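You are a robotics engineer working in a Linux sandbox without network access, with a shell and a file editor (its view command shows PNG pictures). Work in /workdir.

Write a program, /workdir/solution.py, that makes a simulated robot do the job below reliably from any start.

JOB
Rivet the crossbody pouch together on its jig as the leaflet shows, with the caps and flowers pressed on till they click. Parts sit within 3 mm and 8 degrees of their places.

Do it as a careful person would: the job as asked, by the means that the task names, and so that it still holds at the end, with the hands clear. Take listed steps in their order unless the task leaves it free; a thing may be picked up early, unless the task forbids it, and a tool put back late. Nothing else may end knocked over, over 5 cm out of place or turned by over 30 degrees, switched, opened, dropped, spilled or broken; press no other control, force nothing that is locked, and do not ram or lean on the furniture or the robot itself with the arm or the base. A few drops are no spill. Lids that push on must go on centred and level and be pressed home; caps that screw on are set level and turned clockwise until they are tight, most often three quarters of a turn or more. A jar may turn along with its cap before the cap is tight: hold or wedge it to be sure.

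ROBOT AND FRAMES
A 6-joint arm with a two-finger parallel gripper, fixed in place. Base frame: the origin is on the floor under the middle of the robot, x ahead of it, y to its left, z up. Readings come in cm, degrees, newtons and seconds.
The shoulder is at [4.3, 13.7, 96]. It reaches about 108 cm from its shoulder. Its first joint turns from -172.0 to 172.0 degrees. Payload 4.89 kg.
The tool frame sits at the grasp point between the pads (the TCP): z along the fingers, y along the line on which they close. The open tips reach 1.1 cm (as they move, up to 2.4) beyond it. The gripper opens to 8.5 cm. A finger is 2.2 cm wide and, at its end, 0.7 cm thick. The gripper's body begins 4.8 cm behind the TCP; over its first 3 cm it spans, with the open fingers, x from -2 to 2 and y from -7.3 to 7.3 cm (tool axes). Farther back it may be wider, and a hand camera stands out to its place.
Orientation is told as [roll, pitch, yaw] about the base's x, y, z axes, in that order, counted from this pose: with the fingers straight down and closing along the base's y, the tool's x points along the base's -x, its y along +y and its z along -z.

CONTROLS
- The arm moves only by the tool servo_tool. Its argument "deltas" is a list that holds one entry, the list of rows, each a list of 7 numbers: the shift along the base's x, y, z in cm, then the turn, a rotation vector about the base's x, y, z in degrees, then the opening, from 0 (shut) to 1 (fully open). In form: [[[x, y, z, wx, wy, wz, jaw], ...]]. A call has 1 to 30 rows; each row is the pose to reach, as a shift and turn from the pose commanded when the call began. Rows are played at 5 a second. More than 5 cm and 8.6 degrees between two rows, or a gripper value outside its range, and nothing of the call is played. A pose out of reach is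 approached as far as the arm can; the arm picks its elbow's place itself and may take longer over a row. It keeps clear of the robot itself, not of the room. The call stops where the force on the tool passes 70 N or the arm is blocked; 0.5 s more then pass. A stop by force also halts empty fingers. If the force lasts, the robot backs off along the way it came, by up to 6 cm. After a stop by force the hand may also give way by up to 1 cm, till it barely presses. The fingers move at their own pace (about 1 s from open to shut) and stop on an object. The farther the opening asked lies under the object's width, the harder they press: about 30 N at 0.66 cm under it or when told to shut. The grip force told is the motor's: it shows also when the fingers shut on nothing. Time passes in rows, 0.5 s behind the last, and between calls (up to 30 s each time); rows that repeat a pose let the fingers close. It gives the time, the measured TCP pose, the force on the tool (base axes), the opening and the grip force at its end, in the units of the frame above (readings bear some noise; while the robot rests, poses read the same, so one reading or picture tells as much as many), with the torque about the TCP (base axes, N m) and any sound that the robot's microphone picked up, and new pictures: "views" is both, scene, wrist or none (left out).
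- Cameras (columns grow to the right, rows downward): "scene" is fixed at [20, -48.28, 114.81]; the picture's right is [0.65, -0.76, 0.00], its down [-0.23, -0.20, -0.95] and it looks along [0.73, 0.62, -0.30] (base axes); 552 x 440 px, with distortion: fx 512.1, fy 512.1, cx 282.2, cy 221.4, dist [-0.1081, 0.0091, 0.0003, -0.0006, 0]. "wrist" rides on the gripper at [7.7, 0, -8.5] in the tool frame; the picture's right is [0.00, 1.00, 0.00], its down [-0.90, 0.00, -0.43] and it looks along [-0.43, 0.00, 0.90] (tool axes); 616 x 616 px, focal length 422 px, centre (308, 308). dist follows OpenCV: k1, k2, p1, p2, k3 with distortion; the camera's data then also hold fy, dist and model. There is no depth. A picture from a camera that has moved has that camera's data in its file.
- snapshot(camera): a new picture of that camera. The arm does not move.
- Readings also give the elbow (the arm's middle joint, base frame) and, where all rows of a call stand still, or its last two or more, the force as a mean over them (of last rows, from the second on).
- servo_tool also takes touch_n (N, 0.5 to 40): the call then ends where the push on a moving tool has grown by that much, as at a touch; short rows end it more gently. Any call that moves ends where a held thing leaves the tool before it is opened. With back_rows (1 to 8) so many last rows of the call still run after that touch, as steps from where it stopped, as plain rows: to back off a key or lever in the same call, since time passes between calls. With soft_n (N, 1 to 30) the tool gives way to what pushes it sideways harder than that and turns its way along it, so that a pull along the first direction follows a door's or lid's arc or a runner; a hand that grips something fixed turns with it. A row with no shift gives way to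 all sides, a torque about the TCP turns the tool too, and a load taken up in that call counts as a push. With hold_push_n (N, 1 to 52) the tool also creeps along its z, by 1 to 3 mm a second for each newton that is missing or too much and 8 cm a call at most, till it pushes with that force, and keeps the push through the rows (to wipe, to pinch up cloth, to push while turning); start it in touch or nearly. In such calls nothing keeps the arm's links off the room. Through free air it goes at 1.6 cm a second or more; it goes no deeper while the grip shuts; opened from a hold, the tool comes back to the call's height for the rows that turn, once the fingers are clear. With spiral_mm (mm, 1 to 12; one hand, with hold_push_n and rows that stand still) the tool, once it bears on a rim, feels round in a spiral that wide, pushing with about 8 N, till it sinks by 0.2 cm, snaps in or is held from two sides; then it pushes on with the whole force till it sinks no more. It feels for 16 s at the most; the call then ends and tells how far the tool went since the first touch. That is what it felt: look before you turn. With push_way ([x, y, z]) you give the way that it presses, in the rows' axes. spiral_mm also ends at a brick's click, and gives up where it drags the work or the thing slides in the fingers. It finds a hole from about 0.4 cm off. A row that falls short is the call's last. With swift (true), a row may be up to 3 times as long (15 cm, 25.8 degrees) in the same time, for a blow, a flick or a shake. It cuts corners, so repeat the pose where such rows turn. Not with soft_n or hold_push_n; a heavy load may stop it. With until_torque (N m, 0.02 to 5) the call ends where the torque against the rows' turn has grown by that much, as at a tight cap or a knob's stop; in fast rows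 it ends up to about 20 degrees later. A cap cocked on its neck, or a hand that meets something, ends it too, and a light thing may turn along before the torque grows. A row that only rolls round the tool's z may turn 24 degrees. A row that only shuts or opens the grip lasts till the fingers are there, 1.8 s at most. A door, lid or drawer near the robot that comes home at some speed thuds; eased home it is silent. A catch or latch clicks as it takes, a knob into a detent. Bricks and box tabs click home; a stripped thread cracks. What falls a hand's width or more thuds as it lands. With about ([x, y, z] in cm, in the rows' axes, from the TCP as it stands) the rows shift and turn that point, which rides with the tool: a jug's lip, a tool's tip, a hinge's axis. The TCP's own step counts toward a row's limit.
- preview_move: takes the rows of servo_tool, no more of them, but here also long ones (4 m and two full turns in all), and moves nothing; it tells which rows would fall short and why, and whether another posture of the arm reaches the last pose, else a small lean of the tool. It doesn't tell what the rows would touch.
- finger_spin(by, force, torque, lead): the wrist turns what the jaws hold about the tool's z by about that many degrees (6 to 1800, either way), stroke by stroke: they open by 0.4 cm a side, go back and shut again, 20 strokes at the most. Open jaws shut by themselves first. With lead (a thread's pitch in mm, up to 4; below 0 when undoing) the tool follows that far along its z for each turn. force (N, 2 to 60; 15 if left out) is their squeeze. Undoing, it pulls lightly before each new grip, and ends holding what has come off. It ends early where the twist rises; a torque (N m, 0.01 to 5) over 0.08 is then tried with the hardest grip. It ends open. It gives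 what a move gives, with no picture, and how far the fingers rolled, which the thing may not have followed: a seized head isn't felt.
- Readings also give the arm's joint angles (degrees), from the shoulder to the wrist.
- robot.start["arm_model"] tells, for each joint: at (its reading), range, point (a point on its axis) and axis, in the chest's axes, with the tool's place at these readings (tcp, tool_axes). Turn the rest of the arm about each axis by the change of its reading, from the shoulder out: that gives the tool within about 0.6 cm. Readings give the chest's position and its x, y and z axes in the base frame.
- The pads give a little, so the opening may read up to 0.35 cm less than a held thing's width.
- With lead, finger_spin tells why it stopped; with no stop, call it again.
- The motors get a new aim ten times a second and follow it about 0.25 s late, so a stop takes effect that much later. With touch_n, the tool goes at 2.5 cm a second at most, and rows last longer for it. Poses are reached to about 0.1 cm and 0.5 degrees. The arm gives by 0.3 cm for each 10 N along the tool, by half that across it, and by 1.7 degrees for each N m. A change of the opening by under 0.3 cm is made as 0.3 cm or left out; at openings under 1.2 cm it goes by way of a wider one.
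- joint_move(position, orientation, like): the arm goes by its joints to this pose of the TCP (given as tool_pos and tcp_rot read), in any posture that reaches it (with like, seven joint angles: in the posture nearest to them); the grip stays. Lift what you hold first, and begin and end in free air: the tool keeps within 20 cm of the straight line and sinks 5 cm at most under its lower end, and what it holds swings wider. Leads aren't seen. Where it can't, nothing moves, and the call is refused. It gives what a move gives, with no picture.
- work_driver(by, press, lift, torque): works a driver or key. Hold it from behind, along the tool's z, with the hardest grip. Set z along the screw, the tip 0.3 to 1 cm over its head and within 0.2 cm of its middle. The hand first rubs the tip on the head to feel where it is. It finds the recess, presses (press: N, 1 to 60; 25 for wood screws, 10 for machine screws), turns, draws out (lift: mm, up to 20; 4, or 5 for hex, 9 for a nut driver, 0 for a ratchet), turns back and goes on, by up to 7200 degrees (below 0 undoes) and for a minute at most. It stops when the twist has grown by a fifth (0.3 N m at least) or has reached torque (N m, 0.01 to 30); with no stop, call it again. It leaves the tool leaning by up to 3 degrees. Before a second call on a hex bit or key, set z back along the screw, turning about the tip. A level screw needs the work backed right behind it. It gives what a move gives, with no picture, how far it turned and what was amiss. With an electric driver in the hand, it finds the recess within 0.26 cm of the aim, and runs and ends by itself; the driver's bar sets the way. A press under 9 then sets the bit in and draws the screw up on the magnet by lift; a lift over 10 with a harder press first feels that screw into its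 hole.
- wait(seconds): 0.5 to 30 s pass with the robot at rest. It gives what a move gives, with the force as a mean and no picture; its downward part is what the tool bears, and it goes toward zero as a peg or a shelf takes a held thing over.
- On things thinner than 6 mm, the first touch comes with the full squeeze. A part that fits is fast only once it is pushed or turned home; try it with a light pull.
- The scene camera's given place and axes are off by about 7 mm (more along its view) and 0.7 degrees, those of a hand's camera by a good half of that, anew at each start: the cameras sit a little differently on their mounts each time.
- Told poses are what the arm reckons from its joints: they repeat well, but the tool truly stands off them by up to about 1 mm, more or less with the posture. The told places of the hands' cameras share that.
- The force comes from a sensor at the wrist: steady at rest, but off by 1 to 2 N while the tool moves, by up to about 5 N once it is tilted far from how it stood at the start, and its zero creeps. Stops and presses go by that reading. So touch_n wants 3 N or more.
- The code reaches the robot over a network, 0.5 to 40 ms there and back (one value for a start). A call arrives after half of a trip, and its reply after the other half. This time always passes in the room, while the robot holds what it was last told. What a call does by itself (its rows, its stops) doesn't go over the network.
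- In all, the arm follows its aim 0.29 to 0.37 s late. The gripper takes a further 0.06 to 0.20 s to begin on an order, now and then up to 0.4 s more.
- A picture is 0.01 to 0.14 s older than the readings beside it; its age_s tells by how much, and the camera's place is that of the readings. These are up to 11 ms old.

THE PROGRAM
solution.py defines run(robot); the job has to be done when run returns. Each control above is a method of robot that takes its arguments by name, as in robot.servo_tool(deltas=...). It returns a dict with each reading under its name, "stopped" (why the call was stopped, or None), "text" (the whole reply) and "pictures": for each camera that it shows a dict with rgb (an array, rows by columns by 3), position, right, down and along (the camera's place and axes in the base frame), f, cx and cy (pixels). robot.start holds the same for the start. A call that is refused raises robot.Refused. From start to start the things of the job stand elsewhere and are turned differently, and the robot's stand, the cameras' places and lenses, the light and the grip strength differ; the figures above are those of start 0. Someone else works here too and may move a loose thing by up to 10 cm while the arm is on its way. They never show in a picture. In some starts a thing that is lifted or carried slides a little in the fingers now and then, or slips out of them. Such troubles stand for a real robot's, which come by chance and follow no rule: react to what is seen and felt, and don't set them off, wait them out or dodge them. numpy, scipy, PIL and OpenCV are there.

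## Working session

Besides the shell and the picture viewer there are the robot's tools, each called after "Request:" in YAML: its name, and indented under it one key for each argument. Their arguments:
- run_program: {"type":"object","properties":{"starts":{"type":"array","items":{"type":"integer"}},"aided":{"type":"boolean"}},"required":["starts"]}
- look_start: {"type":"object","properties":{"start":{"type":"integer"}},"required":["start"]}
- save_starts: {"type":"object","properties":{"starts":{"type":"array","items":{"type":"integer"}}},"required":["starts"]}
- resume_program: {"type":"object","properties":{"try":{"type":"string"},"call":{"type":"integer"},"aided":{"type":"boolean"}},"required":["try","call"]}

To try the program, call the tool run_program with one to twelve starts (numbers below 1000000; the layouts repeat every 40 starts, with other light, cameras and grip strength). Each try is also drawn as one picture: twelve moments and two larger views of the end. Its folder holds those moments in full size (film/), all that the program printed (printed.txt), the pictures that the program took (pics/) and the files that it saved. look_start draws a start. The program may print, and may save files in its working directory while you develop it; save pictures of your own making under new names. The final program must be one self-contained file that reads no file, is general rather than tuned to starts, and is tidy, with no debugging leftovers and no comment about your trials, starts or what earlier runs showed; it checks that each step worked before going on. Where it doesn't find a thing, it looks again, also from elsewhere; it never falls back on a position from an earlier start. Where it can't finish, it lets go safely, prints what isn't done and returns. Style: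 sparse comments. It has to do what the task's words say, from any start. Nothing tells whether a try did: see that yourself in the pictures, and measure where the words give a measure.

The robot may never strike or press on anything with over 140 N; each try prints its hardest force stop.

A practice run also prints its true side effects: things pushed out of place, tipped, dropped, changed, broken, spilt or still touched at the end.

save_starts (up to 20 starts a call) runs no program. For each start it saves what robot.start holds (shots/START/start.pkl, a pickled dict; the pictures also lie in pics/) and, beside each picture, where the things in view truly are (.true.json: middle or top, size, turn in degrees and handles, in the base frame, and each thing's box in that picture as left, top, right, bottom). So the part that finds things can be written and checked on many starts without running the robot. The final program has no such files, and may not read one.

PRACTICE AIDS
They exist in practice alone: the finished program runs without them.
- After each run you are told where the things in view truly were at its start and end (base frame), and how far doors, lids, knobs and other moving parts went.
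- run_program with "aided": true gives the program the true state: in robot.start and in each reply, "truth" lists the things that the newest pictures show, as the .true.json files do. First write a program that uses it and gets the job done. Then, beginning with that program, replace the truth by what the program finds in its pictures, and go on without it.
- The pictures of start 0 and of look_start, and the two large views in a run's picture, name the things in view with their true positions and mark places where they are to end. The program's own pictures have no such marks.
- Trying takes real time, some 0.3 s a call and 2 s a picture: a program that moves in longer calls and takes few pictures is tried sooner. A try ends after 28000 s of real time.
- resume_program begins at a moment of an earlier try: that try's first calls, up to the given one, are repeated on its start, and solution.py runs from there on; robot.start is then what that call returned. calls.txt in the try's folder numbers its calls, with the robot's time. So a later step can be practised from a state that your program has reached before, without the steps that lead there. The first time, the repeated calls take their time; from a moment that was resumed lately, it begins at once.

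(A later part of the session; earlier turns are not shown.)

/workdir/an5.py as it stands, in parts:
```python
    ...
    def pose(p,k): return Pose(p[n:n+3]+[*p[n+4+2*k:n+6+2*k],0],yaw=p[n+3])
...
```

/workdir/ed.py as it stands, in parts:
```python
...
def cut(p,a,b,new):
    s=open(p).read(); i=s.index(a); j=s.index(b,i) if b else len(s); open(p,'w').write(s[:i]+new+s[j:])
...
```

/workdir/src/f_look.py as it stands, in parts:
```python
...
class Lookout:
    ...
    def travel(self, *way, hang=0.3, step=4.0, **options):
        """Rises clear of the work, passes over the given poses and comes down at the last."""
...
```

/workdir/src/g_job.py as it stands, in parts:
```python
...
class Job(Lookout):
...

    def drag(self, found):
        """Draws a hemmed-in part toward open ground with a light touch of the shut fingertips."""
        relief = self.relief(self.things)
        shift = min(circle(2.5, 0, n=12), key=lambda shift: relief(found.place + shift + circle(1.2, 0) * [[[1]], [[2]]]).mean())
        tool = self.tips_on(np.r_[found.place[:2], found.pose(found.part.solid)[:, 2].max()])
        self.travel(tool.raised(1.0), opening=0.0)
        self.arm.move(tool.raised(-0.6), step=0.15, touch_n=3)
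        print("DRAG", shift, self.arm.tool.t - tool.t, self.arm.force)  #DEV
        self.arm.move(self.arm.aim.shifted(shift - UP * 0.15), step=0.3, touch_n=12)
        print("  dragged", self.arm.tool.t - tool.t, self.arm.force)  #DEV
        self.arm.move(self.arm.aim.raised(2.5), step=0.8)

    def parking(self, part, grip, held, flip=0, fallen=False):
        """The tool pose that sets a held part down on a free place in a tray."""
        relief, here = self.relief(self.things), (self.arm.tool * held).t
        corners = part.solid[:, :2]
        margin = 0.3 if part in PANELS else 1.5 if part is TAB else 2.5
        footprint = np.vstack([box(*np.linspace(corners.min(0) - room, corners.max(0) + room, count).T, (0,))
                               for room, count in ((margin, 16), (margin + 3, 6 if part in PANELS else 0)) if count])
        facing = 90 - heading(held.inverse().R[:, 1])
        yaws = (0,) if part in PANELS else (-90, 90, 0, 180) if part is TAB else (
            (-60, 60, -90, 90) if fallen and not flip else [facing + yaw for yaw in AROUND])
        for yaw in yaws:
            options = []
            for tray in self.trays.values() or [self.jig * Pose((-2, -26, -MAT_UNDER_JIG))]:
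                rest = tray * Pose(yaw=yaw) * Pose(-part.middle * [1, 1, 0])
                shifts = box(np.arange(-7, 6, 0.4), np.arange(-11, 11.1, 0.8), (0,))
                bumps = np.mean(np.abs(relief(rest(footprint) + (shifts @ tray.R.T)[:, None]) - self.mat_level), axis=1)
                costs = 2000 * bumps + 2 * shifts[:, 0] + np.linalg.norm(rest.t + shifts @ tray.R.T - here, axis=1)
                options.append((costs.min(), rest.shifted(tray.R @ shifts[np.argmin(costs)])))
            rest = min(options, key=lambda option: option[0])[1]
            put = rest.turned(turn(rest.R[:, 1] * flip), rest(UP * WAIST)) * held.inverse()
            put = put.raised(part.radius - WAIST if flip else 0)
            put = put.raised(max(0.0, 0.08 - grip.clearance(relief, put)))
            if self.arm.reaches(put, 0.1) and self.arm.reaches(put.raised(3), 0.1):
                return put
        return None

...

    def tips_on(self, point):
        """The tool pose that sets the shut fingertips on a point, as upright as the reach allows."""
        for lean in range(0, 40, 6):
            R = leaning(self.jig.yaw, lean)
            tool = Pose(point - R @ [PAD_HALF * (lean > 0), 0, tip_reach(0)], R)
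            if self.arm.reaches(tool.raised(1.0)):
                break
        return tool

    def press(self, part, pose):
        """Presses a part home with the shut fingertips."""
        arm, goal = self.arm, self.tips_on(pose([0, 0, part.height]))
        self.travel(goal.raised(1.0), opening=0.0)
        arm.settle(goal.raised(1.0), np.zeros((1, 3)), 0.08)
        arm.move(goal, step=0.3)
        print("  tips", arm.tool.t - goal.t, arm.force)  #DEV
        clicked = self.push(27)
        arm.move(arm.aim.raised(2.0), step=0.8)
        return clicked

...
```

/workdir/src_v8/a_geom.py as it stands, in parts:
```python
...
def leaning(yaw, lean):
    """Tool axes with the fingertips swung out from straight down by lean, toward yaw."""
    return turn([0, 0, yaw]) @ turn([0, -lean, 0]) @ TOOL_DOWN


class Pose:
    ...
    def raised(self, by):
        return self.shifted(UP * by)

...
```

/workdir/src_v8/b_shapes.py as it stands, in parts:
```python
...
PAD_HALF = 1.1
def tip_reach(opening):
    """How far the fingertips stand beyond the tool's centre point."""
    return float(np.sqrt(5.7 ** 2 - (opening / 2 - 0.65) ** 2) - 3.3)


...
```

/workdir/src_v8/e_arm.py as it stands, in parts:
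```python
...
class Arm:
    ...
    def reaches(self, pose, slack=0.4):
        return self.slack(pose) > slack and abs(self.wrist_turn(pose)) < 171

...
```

```bash
cd /workdir && cat src/c_vision.py src/d_find.py
```

```text
class View:
    """A wrist picture, with the camera placed from the tool's pose and the mount."""

    def __init__(self, picture, tool, mount, opening, balance):
        self.picture, self.tool, self.opening = picture, tool, opening
        self.camera = tool * mount
        self.focal = np.array([picture["f"], picture.get("fy", picture["f"])], float)
        self.middle = np.array([picture["cx"], picture["cy"]], float) - 0.5
        rgb = np.asarray(picture["rgb"], np.float32)
        if picture.get("dist") is not None:
            K = np.array([[self.focal[0], 0, self.middle[0]], [0, self.focal[1], self.middle[1]], [0, 0, 1]])
            rgb = cv2.undistort(rgb, K, np.array(picture["dist"], float))
        self.rgb = cv2.GaussianBlur(rgb, (0, 0), 0.7) * np.float32(balance)
        self.measures = {}

    def local(self, points):
        return (np.asarray(points, float) - self.camera.t) @ self.camera.R

    def project(self, points):
        q = self.local(points)
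        return q[..., :2] / np.maximum(q[..., 2:], 0.3) * self.focal + self.middle

    def rays(self, pixels):
        flat = (np.asarray(pixels, float) - self.middle) / self.focal
        return np.concatenate([flat, np.ones_like(flat[..., :1])], axis=-1) @ self.camera.R.T

    def on_plane(self, pixels, z):
        rays = self.rays(pixels)
        return self.camera.t + rays * (z - self.camera.t[2]) / np.minimum(rays[..., 2:], -0.02)

    def scale(self, point):
        return self.focal[0] / max(self.local(point)[2], 1.0)

    def draw(self, pieces, pose):
        mask = np.zeros(self.rgb.shape[:2], np.uint8)
        for piece in pieces:
            hull = cv2.convexHull(np.int32(self.project(pose(piece)) * 16))
            cv2.fillConvexPoly(mask, hull, 1, shift=4)
        return mask

    def free(self):
        hidden = cv2.dilate(self.draw(finger_shapes(self.opening), self.tool), np.ones((5, 5), np.uint8))
        hidden[:2] = hidden[-2:] = hidden[:, :2] = hidden[:, -2:] = 1
        return np.float32(1 - hidden)

    def without(self, things):
        """The same view with these placed parts blanked out."""
        other = copy.copy(self)
        for part, pose in things:
            other.free = other.free * (1 - cv2.dilate(self.draw(part.proud, pose), np.ones((7, 7), np.uint8)))
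        return other

    def brass(self):
        """Where the view is more golden than the ground round about."""
        behind = cv2.morphologyEx(cv2.GaussianBlur(self["gold"], (0, 0), 2.0), cv2.MORPH_OPEN, np.ones((75, 75)))
        return self["gold"] > 0.21 + 0.55 * behind

    def navy(self):
        return np.float32((self["blue"] > 0.0) & (self["light"] < 0.68))

    def __getitem__(self, name):
        if name.startswith("-"):
            return -self[name[1:]]
        if name not in self.measures:
            r, g, b = cv2.split(self.rgb)
            self.measures[name] = np.float32({
                "gold": lambda: (np.minimum(r, g) - b) / (np.minimum(r, g) + b + 20),
                "yellow": lambda: (np.minimum(r, g) - b) / 150,
                "rust": lambda: (r - g) / 150,
                "pink": lambda: (r + b - 2 * g) / 150,
                "tan": lambda: (r - b) / 200,
                "brown": lambda: (r - b) / (r + b + 20),
                "red": lambda: (r - np.maximum(g, b)) / (r + 20),
                "green": lambda: (g - r) / (g + r + 20),
                "blue": lambda: (b - g) / (b + g + 20),
                "magenta": lambda: (r + b - 2 * g) / (r + g + b + 30),
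                "white": lambda: np.minimum(np.minimum(r, g), b) / 255,
                "light": lambda: np.sqrt(g / 255),
            }[name]())
        return self.measures[name]

    @staticmethod
    def sample(image, pixels):
        pixels = np.float32(pixels)
        grid = pixels.reshape(-1, pixels.shape[-2] if pixels.ndim > 2 else 1, 2)
        if not grid.size:
            return np.zeros(pixels.shape[:-1], np.float32)
        return cv2.remap(image, grid, None, cv2.INTER_LINEAR).reshape(pixels.shape[:-1])

    def blobs(self, mask, z, least, most):
        """Connected regions with an area between least and most (cm2), as pixel arrays."""
        count, labels, stats, centres = cv2.connectedComponentsWithStats(np.uint8(mask & (self.free > 0)))
        for i in np.flatnonzero(stats[1:, 4] >= 8) + 1:
            spot = self.on_plane(centres[i], z)
            if least <= stats[i, 4] / self.scale(spot) ** 2 <= most and apart(spot, self.camera.t) < 60:
                x, y, w, h = stats[i, :4]
                yield np.argwhere(labels[y:y + h, x:x + w] == i)[:, ::-1] + [x, y]


def hull_of(view, pose, piece):
    """Corners (in the piece's frame and in pixels) and outward normals of a piece's silhouette."""
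    pixels = view.project(pose(piece))
    order = cv2.convexHull(np.float32(pixels), returnPoints=False)[:, 0]
    corners = pixels[order]
    sides = np.roll(corners, -1, axis=0) - corners
    lengths = np.maximum(np.linalg.norm(sides, axis=1), 1e-6)
    normals = sides[:, ::-1] * [1, -1] / lengths[:, None]
    normals *= np.sign(np.sum(normals * (corners - corners.mean(0))))
    return piece[order], corners, normals, lengths


def outline(view, pose, edge):
    """Visible points of an edge, in the part's frame, with their outward normals in the picture."""
    hulls = [hull_of(view, pose, piece) for piece in edge.pieces + edge.cover]
    points, normals = [np.zeros((0, 3))], [np.zeros((0, 2))]
    for k, (corners, _, outward, lengths) in enumerate(hulls[:len(edge.pieces)]):
        ends = np.cumsum(np.minimum(lengths, 900))
        along = np.arange(0.5, ends[-1], max(1.5, ends[-1] / 500))
        side = np.searchsorted(ends, along)
        share = ((ends[side] - along) / np.minimum(lengths, 900)[side])[:, None]
        spots = corners[side] * share + np.roll(corners, -1, axis=0)[side] * (1 - share)
        pixels = view.project(pose(spots))
        keep = (view.sample(view.free, pixels) > 0.99) & (view.local(pose(spots))[:, 2] > 1.5)
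        for j, (_, others, facing, _) in enumerate(hulls):
            if j != k:
                outside = (pixels @ facing.T - np.sum(others * facing, axis=1)).max(axis=1)
                if j >= len(edge.pieces):
                    keep &= outside > 1.5
                else:
                    keep &= outside < 0.1 if edge.through else outside > 0.2
        points.append(spots[keep])
        normals.append(outward[side][keep])
    return np.vstack(points), np.vstack(normals)


def find_drops(view, measure, pixels, normals, reach):
    """Offset along each normal at which the measure drops most, and by how much."""
    steps = np.arange(-reach - 1.5, reach + 1.51, 0.5)
    profile = view.sample(view[measure], pixels[:, None] + steps[:, None] * normals[:, None])
    drop, steps = profile[:, :-4] - profile[:, 4:], steps[2:-2]
    best = np.argmax(drop[:, 1:-1] * np.exp(-0.4 * (steps[1:-1] / reach) ** 2), axis=1) + 1
    before, at, after = (drop[np.arange(len(best)), best + k] for k in (-1, 0, 1))
    bend = np.maximum(2 * at - before - after, 1e-4)
    return steps[best] + 0.5 * np.clip(0.5 * (after - before) / bend, -1, 1), at


class Fit:
    """A part's pose, with the share of each of its edges that was found there, and how snugly."""

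    def __init__(self, part, pose, shares, counts, snug):
        self.part, self.pose, self.shares, self.counts, self.snug = part, pose, shares, counts, snug
        self.share = shares[0]
        self.place = pose(part.middle)
        self.examined = False


FLAT = (0.5, 0.5, 0.01, 0.02, 0.02, 8.0)
ROUND = (0.5, 0.5, 0.01, 0.02, 0.02, 0.02)
FREE = (0.6, 0.6, 0.5, 10.0, 10.0, 10.0)


def fit(views, part, guess, spread, reach=0.5, axes=None):
    """Refines a pose on the part's edges. spread is the doubt in it: shifts and turns along axes."""
    views, edges = views if isinstance(views, list) else [views], part.edges
    axes = np.kron(np.eye(2), np.eye(3) if axes is None else axes)
    prior = np.zeros((6 + len(edges),) * 2)
    prior[:6, :6] = axes @ np.diag(1 / np.square(spread)) @ axes.T
    prior[6:, 6:] = np.eye(len(edges)) / 0.3 ** 2
    pose, bias = guess, np.zeros(len(edges))
    widest = float(np.clip(reach * views[0].scale(guess(part.centre)), 3, 30))
    for width in [widest, widest, *np.geomspace(widest, 2.0, 4)[1:]]:
        pivot = pose(part.centre)
        rows, gaps, groups, seen = [], [], [], []
        for view, (k, edge) in itertools.product(views, enumerate(edges)):
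            points, normals = outline(view, pose, edge)
            world = pose(points)
            gap, drop = find_drops(view, edge.measure, view.project(world), normals, round(2 * width) / 2)
            q, n = view.local(world), normals * view.focal
            pull = np.c_[n, -np.sum(n * q[:, :2], axis=1) / q[:, 2]] / q[:, 2:] @ view.camera.R.T
            rows.append(np.c_[pull, np.radians(np.cross(world - pivot, pull)), np.tile(np.eye(len(edges))[k], (len(q), 1))])
            gaps.append(gap - bias[k])
            groups.append(np.full(len(q), k))
            seen.append(np.clip((drop - 0.02) / 0.05, 0, 1))
        rows, gaps, groups, seen = np.vstack(rows), *map(np.concatenate, (gaps, groups, seen))
        off = np.r_[pivot - guess(part.centre), turn_of(pose.R @ guess.R.T), bias]
        step = np.zeros(len(off))
        for soft in np.geomspace(width / 1.5, max(width / 5, 0.5), 5):
            weight = seen / (1 + ((gaps - rows @ step) / soft) ** 2) ** 2
            step = np.linalg.solve(rows.T @ (rows * weight[:, None]) + prior, rows.T @ (weight * gaps) - prior @ off)
        pose, bias = pose.turned(turn(step[3:6]), pivot).shifted(step[:3]), bias + step[6:]
    gaps = np.where(seen > 0.4, np.abs(gaps - rows @ step), 9)
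    counts = np.bincount(groups, minlength=len(edges))
    shares = np.bincount(groups, gaps < 1, len(edges)) / np.maximum(counts, 1)
    return Fit(part, pose, shares, counts, np.exp(-2 * gaps ** 2).sum() / max(len(gaps), 1))


def find_rings(view, z):
    """Pixels of the middles of the whole red socket rings in a view."""
    r, g, b = cv2.split(view.rgb)
    strength = np.clip(r - np.maximum(g, b) - 8, 0, None)
    mask = cv2.dilate(np.uint8((view["red"] > 0.13) & (view["gold"] < 0.13) & (view["magenta"] > 0.1)), np.ones((3, 3)))
    found = []
    for pixels in view.blobs(mask > 0, z, 0.15, 3.0):
        spots, weight = view.on_plane(pixels, z)[:, :2], strength[pixels[:, 1], pixels[:, 0]] + 1e-3
        root = np.sqrt(weight)
        *centre, rest = np.linalg.lstsq(np.c_[2 * spots, np.ones(len(spots))] * root[:, None],
                                        np.sum(spots ** 2, axis=1) * root, rcond=None)[0]
        radius = np.sqrt(max(rest + np.dot(centre, centre), 0))
        away = spots - centre
        scatter = np.sqrt(np.average((np.linalg.norm(away, axis=1) - radius) ** 2, weights=weight))
        sectors = np.histogram(np.arctan2(away[:, 1], away[:, 0]), 12, (-np.pi, np.pi))[0]
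        if abs(radius / RING_RADIUS - 1) < 0.25 and scatter < 0.12 and np.count_nonzero(sectors) >= 11:
            found.append(view.project([*centre, z]))
    return found


def find_jig(view):
    """The jig's pose from its two lilac rests, borne out by the red rings before them."""
    depth = view.camera.t[2] - 30
    lilac = (view["magenta"] > 0.06) & (view["blue"] > 0.04) & (view["white"] > 0.3)
    rests = [(p.mean(axis=0), len(p)) for p in view.blobs(lilac, depth, 2, 60)]
    best, most = None, 3.5
    for (a, size_a), (b, size_b) in itertools.permutations(rests, 2):
        z = view.camera.t[2] - 30 * 2 * REST_CENTRE[1] / apart(view.on_plane(a, depth), view.on_plane(b, depth))
        left, right = view.on_plane(a, z), view.on_plane(b, z)
        if not all(5 < n / view.scale(p) ** 2 < 18 for n, p in ((size_a, left), (size_b, right))):
            continue
        jig = Pose((left + right) / 2, yaw=heading(left - right) - 90) * Pose(-REST_CENTRE * [1, 0, 1])
        near = np.vstack([circle(r, 0) for r in np.arange(0.3, 1.4, 0.1)])
        redness = [view.sample(view["red"], view.project(jig(s + near))) for s in SOCKETS]
        rings = sum(np.percentile(r, 93) - np.median(r) > 0.025 for r in redness)
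        if rings > most:
            best, most = jig, rings
    return best


def navy_share(view, pixels, z):
    """How much of the ground just outside a region is navy, as a panel's border is."""
    corners = view.on_plane(cv2.convexHull(np.int32(pixels))[:, 0], z)
    middle = (corners.min(axis=0) + corners.max(axis=0)) / 2
    lengths = np.linalg.norm(np.roll(corners, -1, axis=0) - corners, axis=1)
    border = np.vstack([np.linspace(a, b, 1 + int(4 * n)) for a, b, n in zip(corners, np.roll(corners, -1, axis=0), lengths)])
    border += 0.5 * (border - middle) / np.maximum(np.linalg.norm(border - middle, axis=1), 0.1)[:, None]
    return view.sample(view.navy, view.project(border)).mean()


def regions(view, family, z):
    """The regions of a view that have the colour and about the size of a family of parts."""
    if family is PANELS:
        masks, areas = [view["white"] > level for level in (0.45, 0.3, 0.6)], (25, 170)
    elif PINK in family:
        masks, areas = [(view["magenta"] > 0.1) & (view["red"] > 0.12)], (2.0, 14)
    else:
        masks, areas = [view.brass], (2.0, 14) if YELLOW in family else (0.4, 4.0)
    for mask in masks:
        for pixels in view.blobs(cv2.morphologyEx(np.uint8(mask), cv2.MORPH_CLOSE, np.ones((3, 3))) > 0, z, *areas):
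            if family is not PANELS or navy_share(view, pixels, z) > 0.35:
                yield pixels


def overlap(view, found, pixels):
    """Intersection over union of a fitted silhouette and a region of the picture."""
    region = np.zeros(view.free.shape, np.uint8)
    region[pixels[:, 1], pixels[:, 0]] = 1
    cv2.drawContours(region, cv2.findContours(region, cv2.RETR_EXTERNAL, cv2.CHAIN_APPROX_SIMPLE)[0], -1, 1, -1)
    shape = view.draw(found.part.pieces, found.pose) * np.uint8(view.free)
    region |= shape & view.draw(found.part.edges[0].cover, found.pose)
    return np.count_nonzero(shape & region) / max(np.count_nonzero(shape | region), 1)


def tab_guesses(view, pixels, z):
    """Searches round a piece of gold ring for the navy strap that belongs to it."""
    ring = np.vstack([RING_PATH[1:-1], (RING_PATH[1:-2] + RING_PATH[2:-1]) / 2])
    strap = box((-0.6, 0.7, 1.4, 2.0, 2.8), (-0.6, 0.6), (SHEET,))
    beside = np.vstack([box((0.0, 1.0), (-1.4, 1.4), (0,)), [(-1.3, 0, 0)]])
    middle = view.on_plane(pixels.mean(axis=0), z + 0.5) - UP * 0.5
    shifts = box(np.arange(-1.2, 1.3, 0.2), np.arange(-1.2, 1.3, 0.2), (0,))
    gold = cv2.GaussianBlur(np.float32(view.brass), (0, 0), 1.0)
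    best, most = [], 1.0
    for yaw in range(0, 360, 8):
        pose = Pose(middle, yaw=yaw) * Pose((-4.0, 0, 0))
        score = sum(weight * view.sample(image, view.project(pose(points) + shifts[:, None])).mean(axis=1)
                    for weight, image, points in ((1, gold, ring), (1, view.navy, strap), (-0.3, view.navy, beside)))
        if score.max() > most:
            best, most = [pose.shifted(shifts[np.argmax(score)])], score.max()
    return best


def panel_guesses(view, part, pixels, z):
    """Tells a panel by the size of its white face; its knob shows which way it lies."""
    centre, size, angle = cv2.minAreaRect(np.float32(view.on_plane(pixels, z + SHEET)[:, :2]))
    for quarter in range(4):
        length, width = size[quarter % 2], size[1 - quarter % 2]
        if abs(width / 8.4 - 1) < 0.2 and abs(length / (part.length - 1.1) - 1) < 0.2:
            pose = Pose([*centre, z], yaw=angle + 90 * quarter) * Pose((0.45 - part.length / 2, 0, 0))
            knob = view.sample(view["brown"], view.project(pose(part.centre + circle(0.4, 0))))
            if np.mean(knob > 0.2) > 0.15:
                yield pose


def guesses(view, part, pixels, z, anyhow):
    """Poses in which a part seen as this region may rest on the level z; with anyhow, fallen over as well."""
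    if part in PANELS:
        return panel_guesses(view, part, pixels, z)
    if part is TAB:
        return tab_guesses(view, pixels, z)
    tips, spins = {POST: (106,), CAP: (90, 138)}.get(part, (40, 75)), (0, 20, -20) if part in STUDS else (0,)
    attitudes = [(0, 0), *itertools.product(tips, range(0, 360, 40))] if anyhow else [(0, 0)]
    turns = [turn([0, 0, yaw]) @ turn([0, -tip, 0]) @ turn([0, 0, spin]) for tip, yaw in attitudes for spin in spins]
    middle = view.on_plane(pixels.mean(axis=0), z + 0.5) - UP * 0.5
    return [Pose(middle - R @ UP * [0.5, 0.5, 0] - UP * (part.solid @ R[2]).min(), R) for R in turns]


def hollow(view, pose, z):
    """Whether a dark bore shows in a part's end at about the height z."""
    shades = ([view.sample(view.rgb[..., 1], view.project(pose(circle(radius, z + off)))) for radius in (0.15, 0.47)]
              for off in np.arange(-0.25, 0.26, 0.05))
    return any(np.median(bore) < 0.7 * np.percentile(rim, 15) for bore, rim in shades)


def belied(views, found):
    """Whether a cap or a flower, whose outline is much the same both ways up, shows the other end than was fitted."""
    if found.part not in (CAP, *STUDS):
        return False
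    cameras = [found.pose.inverse()(view.camera.t) for view in views]
    facing = [(view, camera[2] / np.linalg.norm(camera)) for view, camera in zip(views, cameras)]
    top = [hollow(view, found.pose, found.part.height - 0.1) for view, share in facing if share > 0.45]
    foot = [hollow(view, found.pose, 0.05) for view, share in facing if share < -0.45]
    return any(top) or bool(foot) and not any(foot)


def fit_either_way(views, part, guess, spread, reach):
    found = fit(views, part, guess, spread, reach)
    return fit(views, part, found.pose * Pose(UP * part.height, turn([180, 0, 0])), spread, 0.3) if belied(views, found) else found


def worth(found, sights):
    """How well a fit explains the regions seen; 0 if it does not."""
    if found.part in PANELS:
        marks = found.share - 0.1, found.shares[2] + 0.2
    elif found.part is TAB:
        marks = found.share + 0.22, found.shares[1] + 0.1
    else:
        marks = found.share, np.mean([overlap(view, found, pixels) for view, pixels in sights]) - 0.03
    return sum(marks) + found.snug - 0.04 * (found.pose.slant > 50) if min(marks) > 0.58 else 0


def identify(sights, parts, levels):
    """The part that best explains a region. Seen from several sides, it need not lie flat on one of the levels."""
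    views, anyhow = [view for view, _ in sights], len(sights) > 1
    best, most = None, 0
    for part in parts:
        if part is TAB and most > 2.1:
            break
        starts = sights if part is TAB or part in PANELS else sights[:1]
        for (view, pixels), z in itertools.product(starts, levels):
            for guess in guesses(view, part, pixels, z, anyhow):
                if anyhow and most > 2.6:
                    return best
                if part in PANELS:
                    spread = (1.0, 1.0, 0.3, 2.0, 2.0, 5.0)
                else:
                    spread = (0.5, 0.5, 0.04 if anyhow else 0.01, 0.02, 0.02, 0.02 if part in (POST, CAP) and guess.slant < 1 else 10)
                fits = [fit_either_way(views, part, guess, spread, 0.9 if part in PANELS else 0.4)]
                if anyhow:
                    fits = [fit(views, part, fits[0].pose, spread, 0.3)]
                    fits += [fit_either_way(views, part, fit(views, part, fits[0].pose, FREE, 0.5).pose, FREE, 0.3)]
                for found, doubt in zip(fits, (0, 0.3)):
                    found.worth = worth(found, sights) - doubt
                    if found.worth > most:
                        best, most = found, found.worth
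    return best


def halves(pixels):
    """A region cut in two across its length."""
    centred = pixels - pixels.mean(axis=0)
    along = centred @ np.linalg.svd(centred, full_matrices=False)[2][0]
    return [pixels[along < 0], pixels[along >= 0]]


def find_parts(view, ground, level):
    """The parts that stand whole in a view, and the odd regions that look like parts but fit none.
    ground gives the height under a point, or None where no part can be."""
    found, odd = [], []
    for family in FAMILIES:
        for pixels in list(regions(view, family, level)):
            z = ground(view.on_plane(pixels.mean(axis=0), level + 0.5))
            z = z and ground(view.on_plane(pixels.mean(axis=0), z + 0.5))
            if z is None or view.free[pixels[:, 1], pixels[:, 0]].mean() < 0.5:
                continue
            spot = view.on_plane(pixels.mean(axis=0), z + 0.5)
            if family is PANELS and any(apart(spot, f.place) < 3 for f in found):
                continue
            fits = [identify([(view, pixels)], family, [z])]
            if not fits[0] and CAP in family and len(pixels) > 2 * view.scale(spot) ** 2:
                fits = [identify([(view, half)], (POST, CAP), [z]) for half in halves(pixels)]
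            for best in filter(None, fits):
                found.append(best)
                view = view.without([(best.part, best.pose)])
            if not all(fits):
                odd.append((family, spot, pixels))
    return found, [(family, spot) for family, spot, pixels in odd if view.free[pixels[:, 1], pixels[:, 0]].mean() > 0.3
                   and not (family is PANELS and any(f.part in PANELS and apart(spot, f.place) < 3 for f in found))]


def crossing(sights):
    """The point nearest to the lines of sight."""
    rays = [view.rays(pixels.mean(axis=0)) for view, pixels in sights]
    across = [np.eye(3) - np.outer(ray, ray) / (ray @ ray) for ray in rays]
    return np.linalg.solve(sum(across), sum(a @ view.camera.t for a, (view, _) in zip(across, sights)))


def find_strays(views, family, parts, spot, relief):
    """Those of these parts of a family that lie near a spot in any attitude, from views of several sides."""
    reach, link = (8, 5) if family is PANELS else (2.8, 1.5)
    seen = [[(view.on_plane(p.mean(axis=0), spot[2]), p) for p in regions(view, family, spot[2])] for view in views]
    seeds = sorted((place for group in seen for place, _ in group if apart(place, spot) < reach), key=lambda p: apart(p, spot))
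    found, tried = [], set()
    for seed in seeds:
        nearest = [(view, *min(group, key=lambda region: apart(region[0], seed))) for view, group in zip(views, seen) if group]
        sights = [(view, pixels) for view, place, pixels in nearest if apart(place, seed) < link]
        areas = [len(pixels) / view.scale(seed) ** 2 for view, pixels in sights]
        sights = [sight for sight, area in zip(sights, areas) if 0.5 < area / np.median(areas) < 1.6]
        key = tuple(id(pixels) for _, pixels in sights)
        if len(sights) < 2 or key in tried or len(tried) > 5 or any(apart(seed, f.place) < max(link / 1.5, f.part.radius) for f in found):
            continue
        tried.add(key)
        middle = crossing(sights)
        under = relief(middle + np.vstack([circle(share * link, 0) for share in (0.1, 0.3, 0.6)]))
        levels = [z for z, _ in collections.Counter(np.round(under, 2)).most_common(2)]
        best = identify(sights, parts, levels) or identify(sights, parts, [np.clip(middle[2], under.min(), under.max() + 2) - 0.5])
        if best and not any(apart(best.place, f.place) < 0.8 for f in found):
            found.append(best)
    return found


def seen_well(found):
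    if found.part in PANELS:
        return max(found.shares[:2]) > 0.65 and found.shares[2] > 0.3
    return found.shares[1] > 0.55 and found.share > 0.3 if found.part is TAB else found.share > 0.65


def refit(view, found, reach):
    spread = ROUND if found.part in (POST, CAP) else (0.5, 0.5, 0.05, 0.5, 0.5, 3) if found.part in PANELS else FLAT
    return fit_either_way([view], found.part, found.pose, spread, reach)
```

```bash
cd /workdir && cat src/b_shapes.py dev_tail.py ed.py x6.py ev.py tl.sh
```

```text
# Shapes are unions of convex point sets. The jig's x runs from its near sockets to the far ones.

def circle(radius, z, centre=(0, 0), n=24):
    a = np.linspace(0, 2 * np.pi, n, endpoint=False)
    return np.c_[centre[0] + radius * np.cos(a), centre[1] + radius * np.sin(a), np.full(n, z)]


def lathe(profile, centre=(0, 0)):
    return np.vstack([circle(r, z, centre) for r, z in profile])


def box(xs, ys, zs):
    return np.array(list(itertools.product(xs, ys, zs)), float)


def prism(outline, *heights):
    return np.vstack([np.c_[outline[:, :2], np.full(len(outline), z)] for z in heights])


def rounded(x0, x1, half, near, far):
    """Outline of a rectangle whose near and far corners are rounded by these radii."""
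    a = np.radians(np.linspace(0, 90, 7))
    side = np.vstack([np.c_[x0 + near * (1 - np.cos(a)), half - near * (1 - np.sin(a))],
                      np.c_[x1 - far * (1 - np.cos(a)), half - far * (1 - np.sin(a))]])
    return np.vstack([side, side * [1, -1]])


class Edge:
    """An outline across which a colour measure drops. With through, it is seen through a hole."""

    def __init__(self, measure, pieces, cover=(), through=False):
        self.measure, self.pieces, self.cover, self.through = measure, list(pieces), list(cover), through


class Part:
    def __init__(self, name, edges, centre, radius, height):
        self.name, self.edges = name, edges
        self.centre, self.radius, self.height = np.array(centre, float), radius, height
        self.pieces = self.proud = [piece for edge in edges for piece in edge.pieces]
        self.solid = np.vstack([piece for edge in edges for piece in edge.pieces + edge.cover])
        self.holes = np.zeros((1, 3))
        self.middle = self.centre

    def squashed(self, ratio, yaw):
        """The part turned by yaw, and then squashed along y."""
        shape = turn([0, 0, yaw]).T * [1, ratio, 1]
        edges = [Edge(e.measure, [p @ shape for p in e.pieces], [p @ shape for p in e.cover]) for e in self.edges]
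        return Part(self.name, edges, self.centre, self.radius, self.height)


SOCKETS = [np.array([u, v, 0.0]) for u in (13.5, 9.5, 0.0) for v in (4.4, -4.4)]
SOCKET_DEPTH = 0.3
RING_RADIUS = 0.78
SHEET = 0.23
CAP_SEAT = 0.77
MAT_UNDER_JIG = 0.88
TABLE_UNDER_JIG = 1.38
REST_CENTRE = np.array([13.5, 7.6, 0.5])
JIG_SOLIDS = [box((-2.8, 20.2), (-9.9, 9.9), (0,))] + [solid * [1, side, 1] for side in (1, -1) for solid in (
    box((11.8, 15.2), (5.35, 9.85), (0.5,)), box((11.8, 15.2), (5.35, 6.3), (0.85,)))]
MAT_SIZE = (20.35, 28.4)
TRAY_SOLIDS = [box((-11, 11), (-15, 15), (0,))] + [solid * [side, side, 1] for side in (1, -1) for solid in (
    box((10.15, 11), (-15, 15), (0.8,)), box((-11, 11), (14.15, 15), (0.8,)))]

RING = Part("socket ring", [Edge("rust", [circle(0.86, 0, n=36)]), Edge("-rust", [circle(0.72, 0, n=36)])], (0, 0, 0), 0.9, 0)
POST_HEAD = lathe([(0.45, 0.0), (0.605, 0.13), (0.605, 0.24)])
POST_STEM = lathe([(0.247, 0.23), (0.247, 1.45), (0.147, 1.66)])
POST = Part("rivet post", [Edge("yellow", [POST_HEAD, POST_STEM])], (0, 0, 0.8), 0.6, 1.66)
POST_TIP = Part("post's tip", [Edge("yellow", [lathe([(0.247, 1.0), (0.247, 1.45), (0.147, 1.66)])], [circle(0.3, 0.95)])],
                (0, 0, 1.4), 0.25, 1.66)
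CAP_BODY = lathe([(0.54, 0.0), (0.58, 0.17), (0.58, 0.75), (0.53, 0.82), (0.33, 0.9), (0.1, 0.95)])
CAP = Part("rivet cap", [Edge("yellow", [CAP_BODY])], (0, 0, 0.45), 0.6, 0.95)

PETALS = [lathe([(0.535, 0.4), (0.535, 0.81)], c) for c in circle(1.045, 0, n=12)[1::2]]
BUTTON = lathe([(0.58, 0.81), (0.58, 1.1)])
HUB = lathe([(0.72, 0.0), (0.72, 0.4)])
FLOWER_BODY = PETALS + [lathe([(0.95, 0.4), (0.95, 0.81)])]
YELLOW = Part("yellow flower", [Edge("yellow", FLOWER_BODY, [BUTTON, HUB])], (0, 0, 0.7), 1.55, 1.17)
PINK = Part("pink flower", [Edge("pink", FLOWER_BODY, [BUTTON, HUB])], (0, 0, 0.7), 1.55, 1.17)
STUDS = {YELLOW: np.array([4.7, -1.9, SHEET]), PINK: np.array([2.9, 1.6, SHEET])}
STUD_HEIGHT = 0.55
FACING = 0.06

# A tab's x runs from its hole to its ring.
TAB_STRAP = prism(rounded(-0.83, 3.3, 0.89, 0.2, 0.0), 0, SHEET)
TAB_FOLD = np.vstack([box((2.85 - half, 2.85 + half), (-0.89, 0.89), (z,))
                      for half, z in ((0.48, 0.0), (0.48, 0.7), (0.39, 0.91), (0.18, 1.0))])
RING_PATH = np.array([(2.85, 1.25, 0.5)] + [(3.48 + 1.27 * np.sin(a), 1.25 * np.cos(a), 0.5)
                                           for a in np.linspace(0, np.pi, 9)] + [(2.85, -1.25, 0.5)])
RING_WIRE = 0.185 * np.vstack([circle(np.cos(a), np.sin(a), n=8) for a in np.radians([-75, -35, 0, 35, 75])])
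TAB_RING = [np.vstack([a + RING_WIRE, b + RING_WIRE])
            for a, b in zip(RING_PATH, np.roll(RING_PATH, -1, axis=0))]
TAB_HOLE = [circle(0.35, 0), circle(0.35, SHEET)]
TAB = Part("strap tab", [Edge("-light", [TAB_STRAP, TAB_FOLD], TAB_RING[:-1]),
                         Edge("yellow", TAB_RING[:-1], [TAB_FOLD, TAB_RING[-1]]),
                         Edge("light", TAB_HOLE, through=True)], (2.05, 0, 0.3), 3.0, 1.05)


def panel(name, length, knob, corner):
    holes = [s for s in SOCKETS if s[0] < length]
    knob_body = lathe([(0.75, SHEET), (0.79, 0.45), (0.79, 1.16), (0.65, 1.34)], (knob, 0))
    bores = [[circle(0.34, 0, h), circle(0.34, SHEET, h)] for h in holes]
    face = prism(rounded(0.11, length - 1.01, 4.19, 0.0, max(corner - 1.0, 0.0)), SHEET)
    rim = prism(rounded(-0.9, length, 5.2, 0.8, corner), 0, SHEET)
    edges = [Edge("white", [face], [knob_body] + [b[1] for b in bores]), Edge("-light", [rim], [knob_body]),
             Edge("tan", [knob_body])] + [Edge("light", b, [face], through=True) for b in bores]
    part = Part(name, edges, (knob, 0, 0.7), 0.8, 1.33)
    part.length, part.holes, part.proud, part.middle = length, np.array(holes), [knob_body], face.mean(axis=0)
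    return part


BACK = panel("back panel", 18.3, 16.3, 4.05)
TALL = panel("tall pocket", 14.5, 12.1, 0.0)
SHORT = panel("short pocket", 10.5, 8.1, 0.0)
PANELS = [BACK, TALL, SHORT]
POCKET_FACE = Part("pocket's face", SHORT.edges[:1], SHORT.middle, 0, 0)
FAMILIES = (PANELS, [PINK], [YELLOW], [POST, CAP, TAB])


def family_of(part):
    return next(family for family in FAMILIES if part in family)


FULL_OPENING = 8.5
PAD_HALF = 1.1


def tip_reach(opening):
    """How far the fingertips stand beyond the tool's centre point."""
    return float(np.sqrt(5.7 ** 2 - (opening / 2 - 0.65) ** 2) - 3.3)


def finger_shapes(opening):
    y, z = opening / 2, tip_reach(opening)
    pad = box((-PAD_HALF, PAD_HALF), (y, y + 0.65), (z - 3.8, z))
    back = np.vstack([box((-0.8, 0.8), (y + 0.3, y + 1.35), (z - 0.55,)),
                      box((-0.8, 0.8), (y + 0.3, y + 1.7), (z - 3.8,))])
    links = np.vstack([box((-1.3, 1.3), (y + 0.1, y + 1.6), (z - 3.8,)), box((-0.8, 0.8), (y + 3.4,), (z - 3.8,)),
                       box((-2.0, 2.0), (0.3, 7.3), (-6.5,))])
    return [piece * [1, side, 1] for piece in (pad, back, links) for side in (1, -1)]


@functools.lru_cache(None)
def finger_points(opening):
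    """Points spread over the edges and faces of the fingers."""
    shares = np.linspace(0, 1, 9)[:, None]
    return np.vstack([a + shares * (b - a) for piece in finger_shapes(opening) for a, b in itertools.combinations(piece, 2)])


class Relief:
    """A height map of the bench round the jig."""

    def __init__(self, jig, solids):
        self.corner = jig.t[:2] - (40, 80)
        heights = np.full((1600, 800), jig.t[2] - TABLE_UNDER_JIG, np.float32)
        for solid in sorted(solids + [jig(s) for s in JIG_SOLIDS], key=lambda s: s[:, 2].max()):
            cv2.fillConvexPoly(heights, cv2.convexHull(self.cells(solid)), float(solid[:, 2].max()))
        self.heights = cv2.dilate(heights, np.ones((3, 3)))

    def cells(self, points):
        return np.int32(np.clip(np.round((points[..., :2] - self.corner) * 10), 0, (799, 1599)))

    def __call__(self, points):
        cells = self.cells(points)
        return self.heights[cells[..., 1], cells[..., 0]]

    def clearance(self, tool, *openings):
        points = tool(np.vstack([finger_points(opening) for opening in openings]))
        return float(np.min(points[:, 2] - self(points)))




import pickle as _pk, os as _os
np.set_printoptions(precision=2, suppress=True, linewidth=200)
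_n = [0]
import builtins as _bi
def print(*a, **k):
    if _os.path.exists("/workdir/src") and "OFFLINE" in globals(): return _bi.print(*a, **k)
    with open("log.txt", "a") as f: _bi.print(*a, file=f)
    if str(a[0]).startswith(("Not done", "Done", "NO ")): _bi.print(*a)
_calls = [0]
def log_view(job, view):
    _n[0] += 1
    pic = {k: v for k, v in view.picture.items() if k != "rgb"}
    ok, png = cv2.imencode(".png", np.asarray(view.picture["rgb"]))
    _pk.dump(dict(pic=pic, png=png, tool=(view.tool.t, view.tool.R), mount=(job.mount.t, job.mount.R), opening=view.opening,
                  balance=job.balance, jig=job.jig and (job.jig.t, job.jig.R), seated=[(p.name, q.t, q.R) for p, q in job.seated],
                  state=_flat({k: v for k, v in vars(job).items() if k != "arm"})), open(f"v{_n[0]:03d}.pkl", "wb"))
def log_call(arm, pose):
    r = arm.reply
    extra = [l for l in r["text"].split("\n") if not l.startswith(("time", "tool_pos", "tcp_rot", "contact_f", "mean f", "moment", "gripper_w", "grasp_f", "joint a", "elbow", "joints allow", "chest", "pictures"))]
    if extra:
        print("   !", r["time"], [e[:110] for e in extra], arm.force)
def log_fit(tag, f, ref):
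    print(f"{tag} v{_n[0]} {f.part.name}", f.pose.t, "d", f.pose(f.part.centre) - ref(f.part.centre), turn_of(f.pose.R @ ref.R.T), f.shares[:3], f.counts[:3])


import base64 as _b64, io as _io
_KEEP = {p.name: p for p in (POST, CAP, TAB, YELLOW, PINK, BACK, TALL, SHORT, RING, POST_TIP, POCKET_FACE)}
def _flat(o):
    if isinstance(o, Part): return ("@part", o.name)
    if isinstance(o, (Pose, Fit)) or type(o).__name__ in ("Arm", "Step", "Grip"): return ("@obj", type(o).__name__, {k: _flat(v) for k, v in vars(o).items() if k not in ("robot", "reply")})
    if isinstance(o, View): return None
    if isinstance(o, dict): return ("@dict", [(_flat(k), _flat(v)) for k, v in o.items()])
    if isinstance(o, (list, tuple)): return ("@" + type(o).__name__, [_flat(v) for v in o])
    return o
def _rich(o):
    if not isinstance(o, tuple): return o
    if o[0] == "@part": return _KEEP[o[1]]
    if o[0] == "@obj":
        c = globals()[o[1]]; x = c.__new__(c); x.__dict__.update({k: _rich(v) for k, v in o[2].items()}); return x
    if o[0] == "@dict": return {_rich(k): _rich(v) for k, v in o[1]}
    return (list if o[0] == "@list" else tuple)(_rich(v) for v in o[1])
class _Counting:
    def __init__(self, robot): self._r = robot
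    def __getattr__(self, k):
        f = getattr(self._r, k)
        if k in ("start", "Refused"): return f
        def g(**kw):
            _calls[0] += 1
            return f(**kw)
        return g
def log_state(job):
    _pk.dump(dict(state=_flat(vars(job)), calls=_calls[0], n=_n[0]), open(f"state{_calls[0]:03d}.pkl", "wb"))
    print(f"== step {len(job.seated)} call {_calls[0]} t {job.arm.reply['time']}")
def resume_job(robot):
    d = _pk.loads(_b64.b64decode(RESUME)); job = Job.__new__(Job); job.__dict__.update(_rich(d["state"]))
    Job.locate_jig = lambda self: None; job.arm.robot = robot; job.arm.read(robot.start); _calls[0] = d["calls"]; _n[0] = d["n"]
    return job
_run = run
def run(robot):
    _run(_Counting(robot))
_rj = resume_job
def resume_job(robot):
    job = _rj(robot); job.__dict__.setdefault("awkward", []); job.tried = collections.Counter(); done = [s.done for s in job.steps]; job.steps = list(leaflet(job.jig))
    for s, d in zip(job.steps, done): s.done = d
    return job
def sub(p,a,b):
    s=open(p).read(); assert s.count(a)==1,(p,a,s.count(a)); open(p,'w').write(s.replace(a,b))
def cut(p,a,b,new):
    s=open(p).read(); i=s.index(a); j=s.index(b,i) if b else len(s); open(p,'w').write(s[:i]+new+s[j:])
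A,B,C,D,E_,F,G=['/workdir/src/'+n for n in ('a_geom.py','b_shapes.py','c_vision.py','d_find.py','e_arm.py','f_look.py','g_job.py')]

# practice only: let parts fall on their way, to test the recovery
_P = dict(post=0.2, panel=0.6, tab=0.9, cap=0.4, flower=0.9)
_seen, _rng, _carry, _play = set(), [], Job.carry, Arm.play
def _c(self, step, height):
    if not _rng: _rng.append(np.random.default_rng(int(abs(self.jig.t.sum()) * 1e6) % 2 ** 31))
    kind = "panel" if step.part in PANELS else "flower" if step.part in STUDS else step.part.name.split()[1]
    if step.name not in _seen and _rng[0].random() < _P[kind]:
        self.arm.fall = (_rng[0].uniform(0.15, 1.0), step.name, self)
    _seen.add(step.name)
    return _carry(self, step, height)
def _p(self, poses, opening=None, look=False, **options):
    fall, self.fall = getattr(self, "fall", None), None
    if not fall: return _play(self, poses, opening, look, **options)
    poses = poses[:22]; k = max(1, int(fall[0] * (len(poses) - 3)))
    poses = (poses + poses[-1:] * 4)[:k + 3]; wide = self.held_width + (1.2 if "flower" in fall[1] else 0.6)
    poses += poses[-1:] * 3
    rows = np.round([[*(p.t - self.aim.t), *turn_of(p.R @ self.aim.R.T), wide / FULL_OPENING * (k <= i < k + 4)] for i, p in enumerate(poses)], 2)
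    self.read(self.robot.servo_tool(deltas=[rows.tolist()], views="none")); self.aim = self.tool
    print("FALL", fall[1], fall[2].jig.inverse()(poses[k].t), self.opening)
    return _play(self, [self.aim] * 2) and _play(self, poses[-1:], opening, look, **options)
Job.carry, Arm.play = _c, _p
import sys,glob,re
# one line per injected fall: what it took to recover
for pat in sys.argv[1:]:
  for f in sorted(glob.glob(f'runs/{pat}*/log.txt')):
    out=[];L=open(f).read().splitlines()
    for l in L:
        if l.startswith('FALL'): out.append('| '+' '.join(l.split()[1:3]).replace('[','')+':')
        elif l.startswith('TROUBLE') and not (out and out[-1].endswith(':')): out.append('T('+re.sub(r' v(\d+).*',r' \1',l)[-22:]+')')
        elif l.startswith('TROUBLE'): out.append('v'+re.search(r' v(\d+)',l)[1])
        elif l.startswith('RESCUE'): out.append('R')
        elif l.startswith('SWEEP'): out.append('S')
        elif l.startswith('NOGRIP'): out.append('ng')
        elif l.startswith('BAD'): out.append('BAD'+l.split()[1])
        elif l.startswith(('NO ','Not done')): out.append(l[:8]+l[-40:])
    print(f.split('/')[1][4:],sum('heard: snap' in l for l in L),' '.join(out))
#!/bin/bash
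# tl.sh RUN_start PATTERN N : condensed log from the last line matching PATTERN
f=runs/$1/log.txt; L=$(grep -n "$2" $f | tail -1 | cut -d: -f1)
sed -n "$L,\$p" $f | grep -E "^(FALL|TROUBLE|RESCUE|EXAM|NOGRIP|SWEEP|note|BAD)" | sed 's/rivet //g; s/array//; s/  */ /g' | sed -E "s/([0-9]\.[0-9])[0-9]+/\1/g; s/\('back panel', [-0-9., ]*\),? ?//g" | cut -c1-150 | head -$3
```

```bash
cd /workdir && python - <<'E'
from ed import *
cut(G,"    def drag(self, found):","    def parking(self","")
cut(G,"    def tips_on(self, point):","        self.travel(goal.raised(1.0), opening=0.0)",'''    def press(self, part, pose):
        """Presses a part home with the shut fingertips, as upright as the reach allows."""
        arm = self.arm
        for lean in range(0, 40, 6):
            R = leaning(self.jig.yaw, lean)
            goal = Pose(pose([0, 0, part.height]) - R @ [PAD_HALF * (lean > 0), 0, tip_reach(0)], R)
            if arm.reaches(goal.raised(1.0)):
                break
''')
E
diff <(sed -n '/def press/,/return clicked/p' src_v8/g_job.py) <(sed -n '/def press/,/return clicked/p' src/g_job.py); python build.py x6.py; cp -r src src_v9
```

```text
2,3c2,3
<         """Presses a part home with the shut fingertips."""
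<         arm, top = self.arm, pose([0, 0, part.height])
---
>         """Presses a part home with the shut fingertips, as upright as the reach allows."""
>         arm = self.arm
6c6
<             goal = Pose(top - R @ [PAD_HALF * (lean > 0), 0, tip_reach(0)], R)
---
>             goal = Pose(pose([0, 0, part.height]) - R @ [PAD_HALF * (lean > 0), 0, tip_reach(0)], R)
12c12
<         print("  tips", lean, arm.tool.t - goal.t, arm.force)  #DEV
---
>         print("  tips", arm.tool.t - goal.t, arm.force)  #DEV
```

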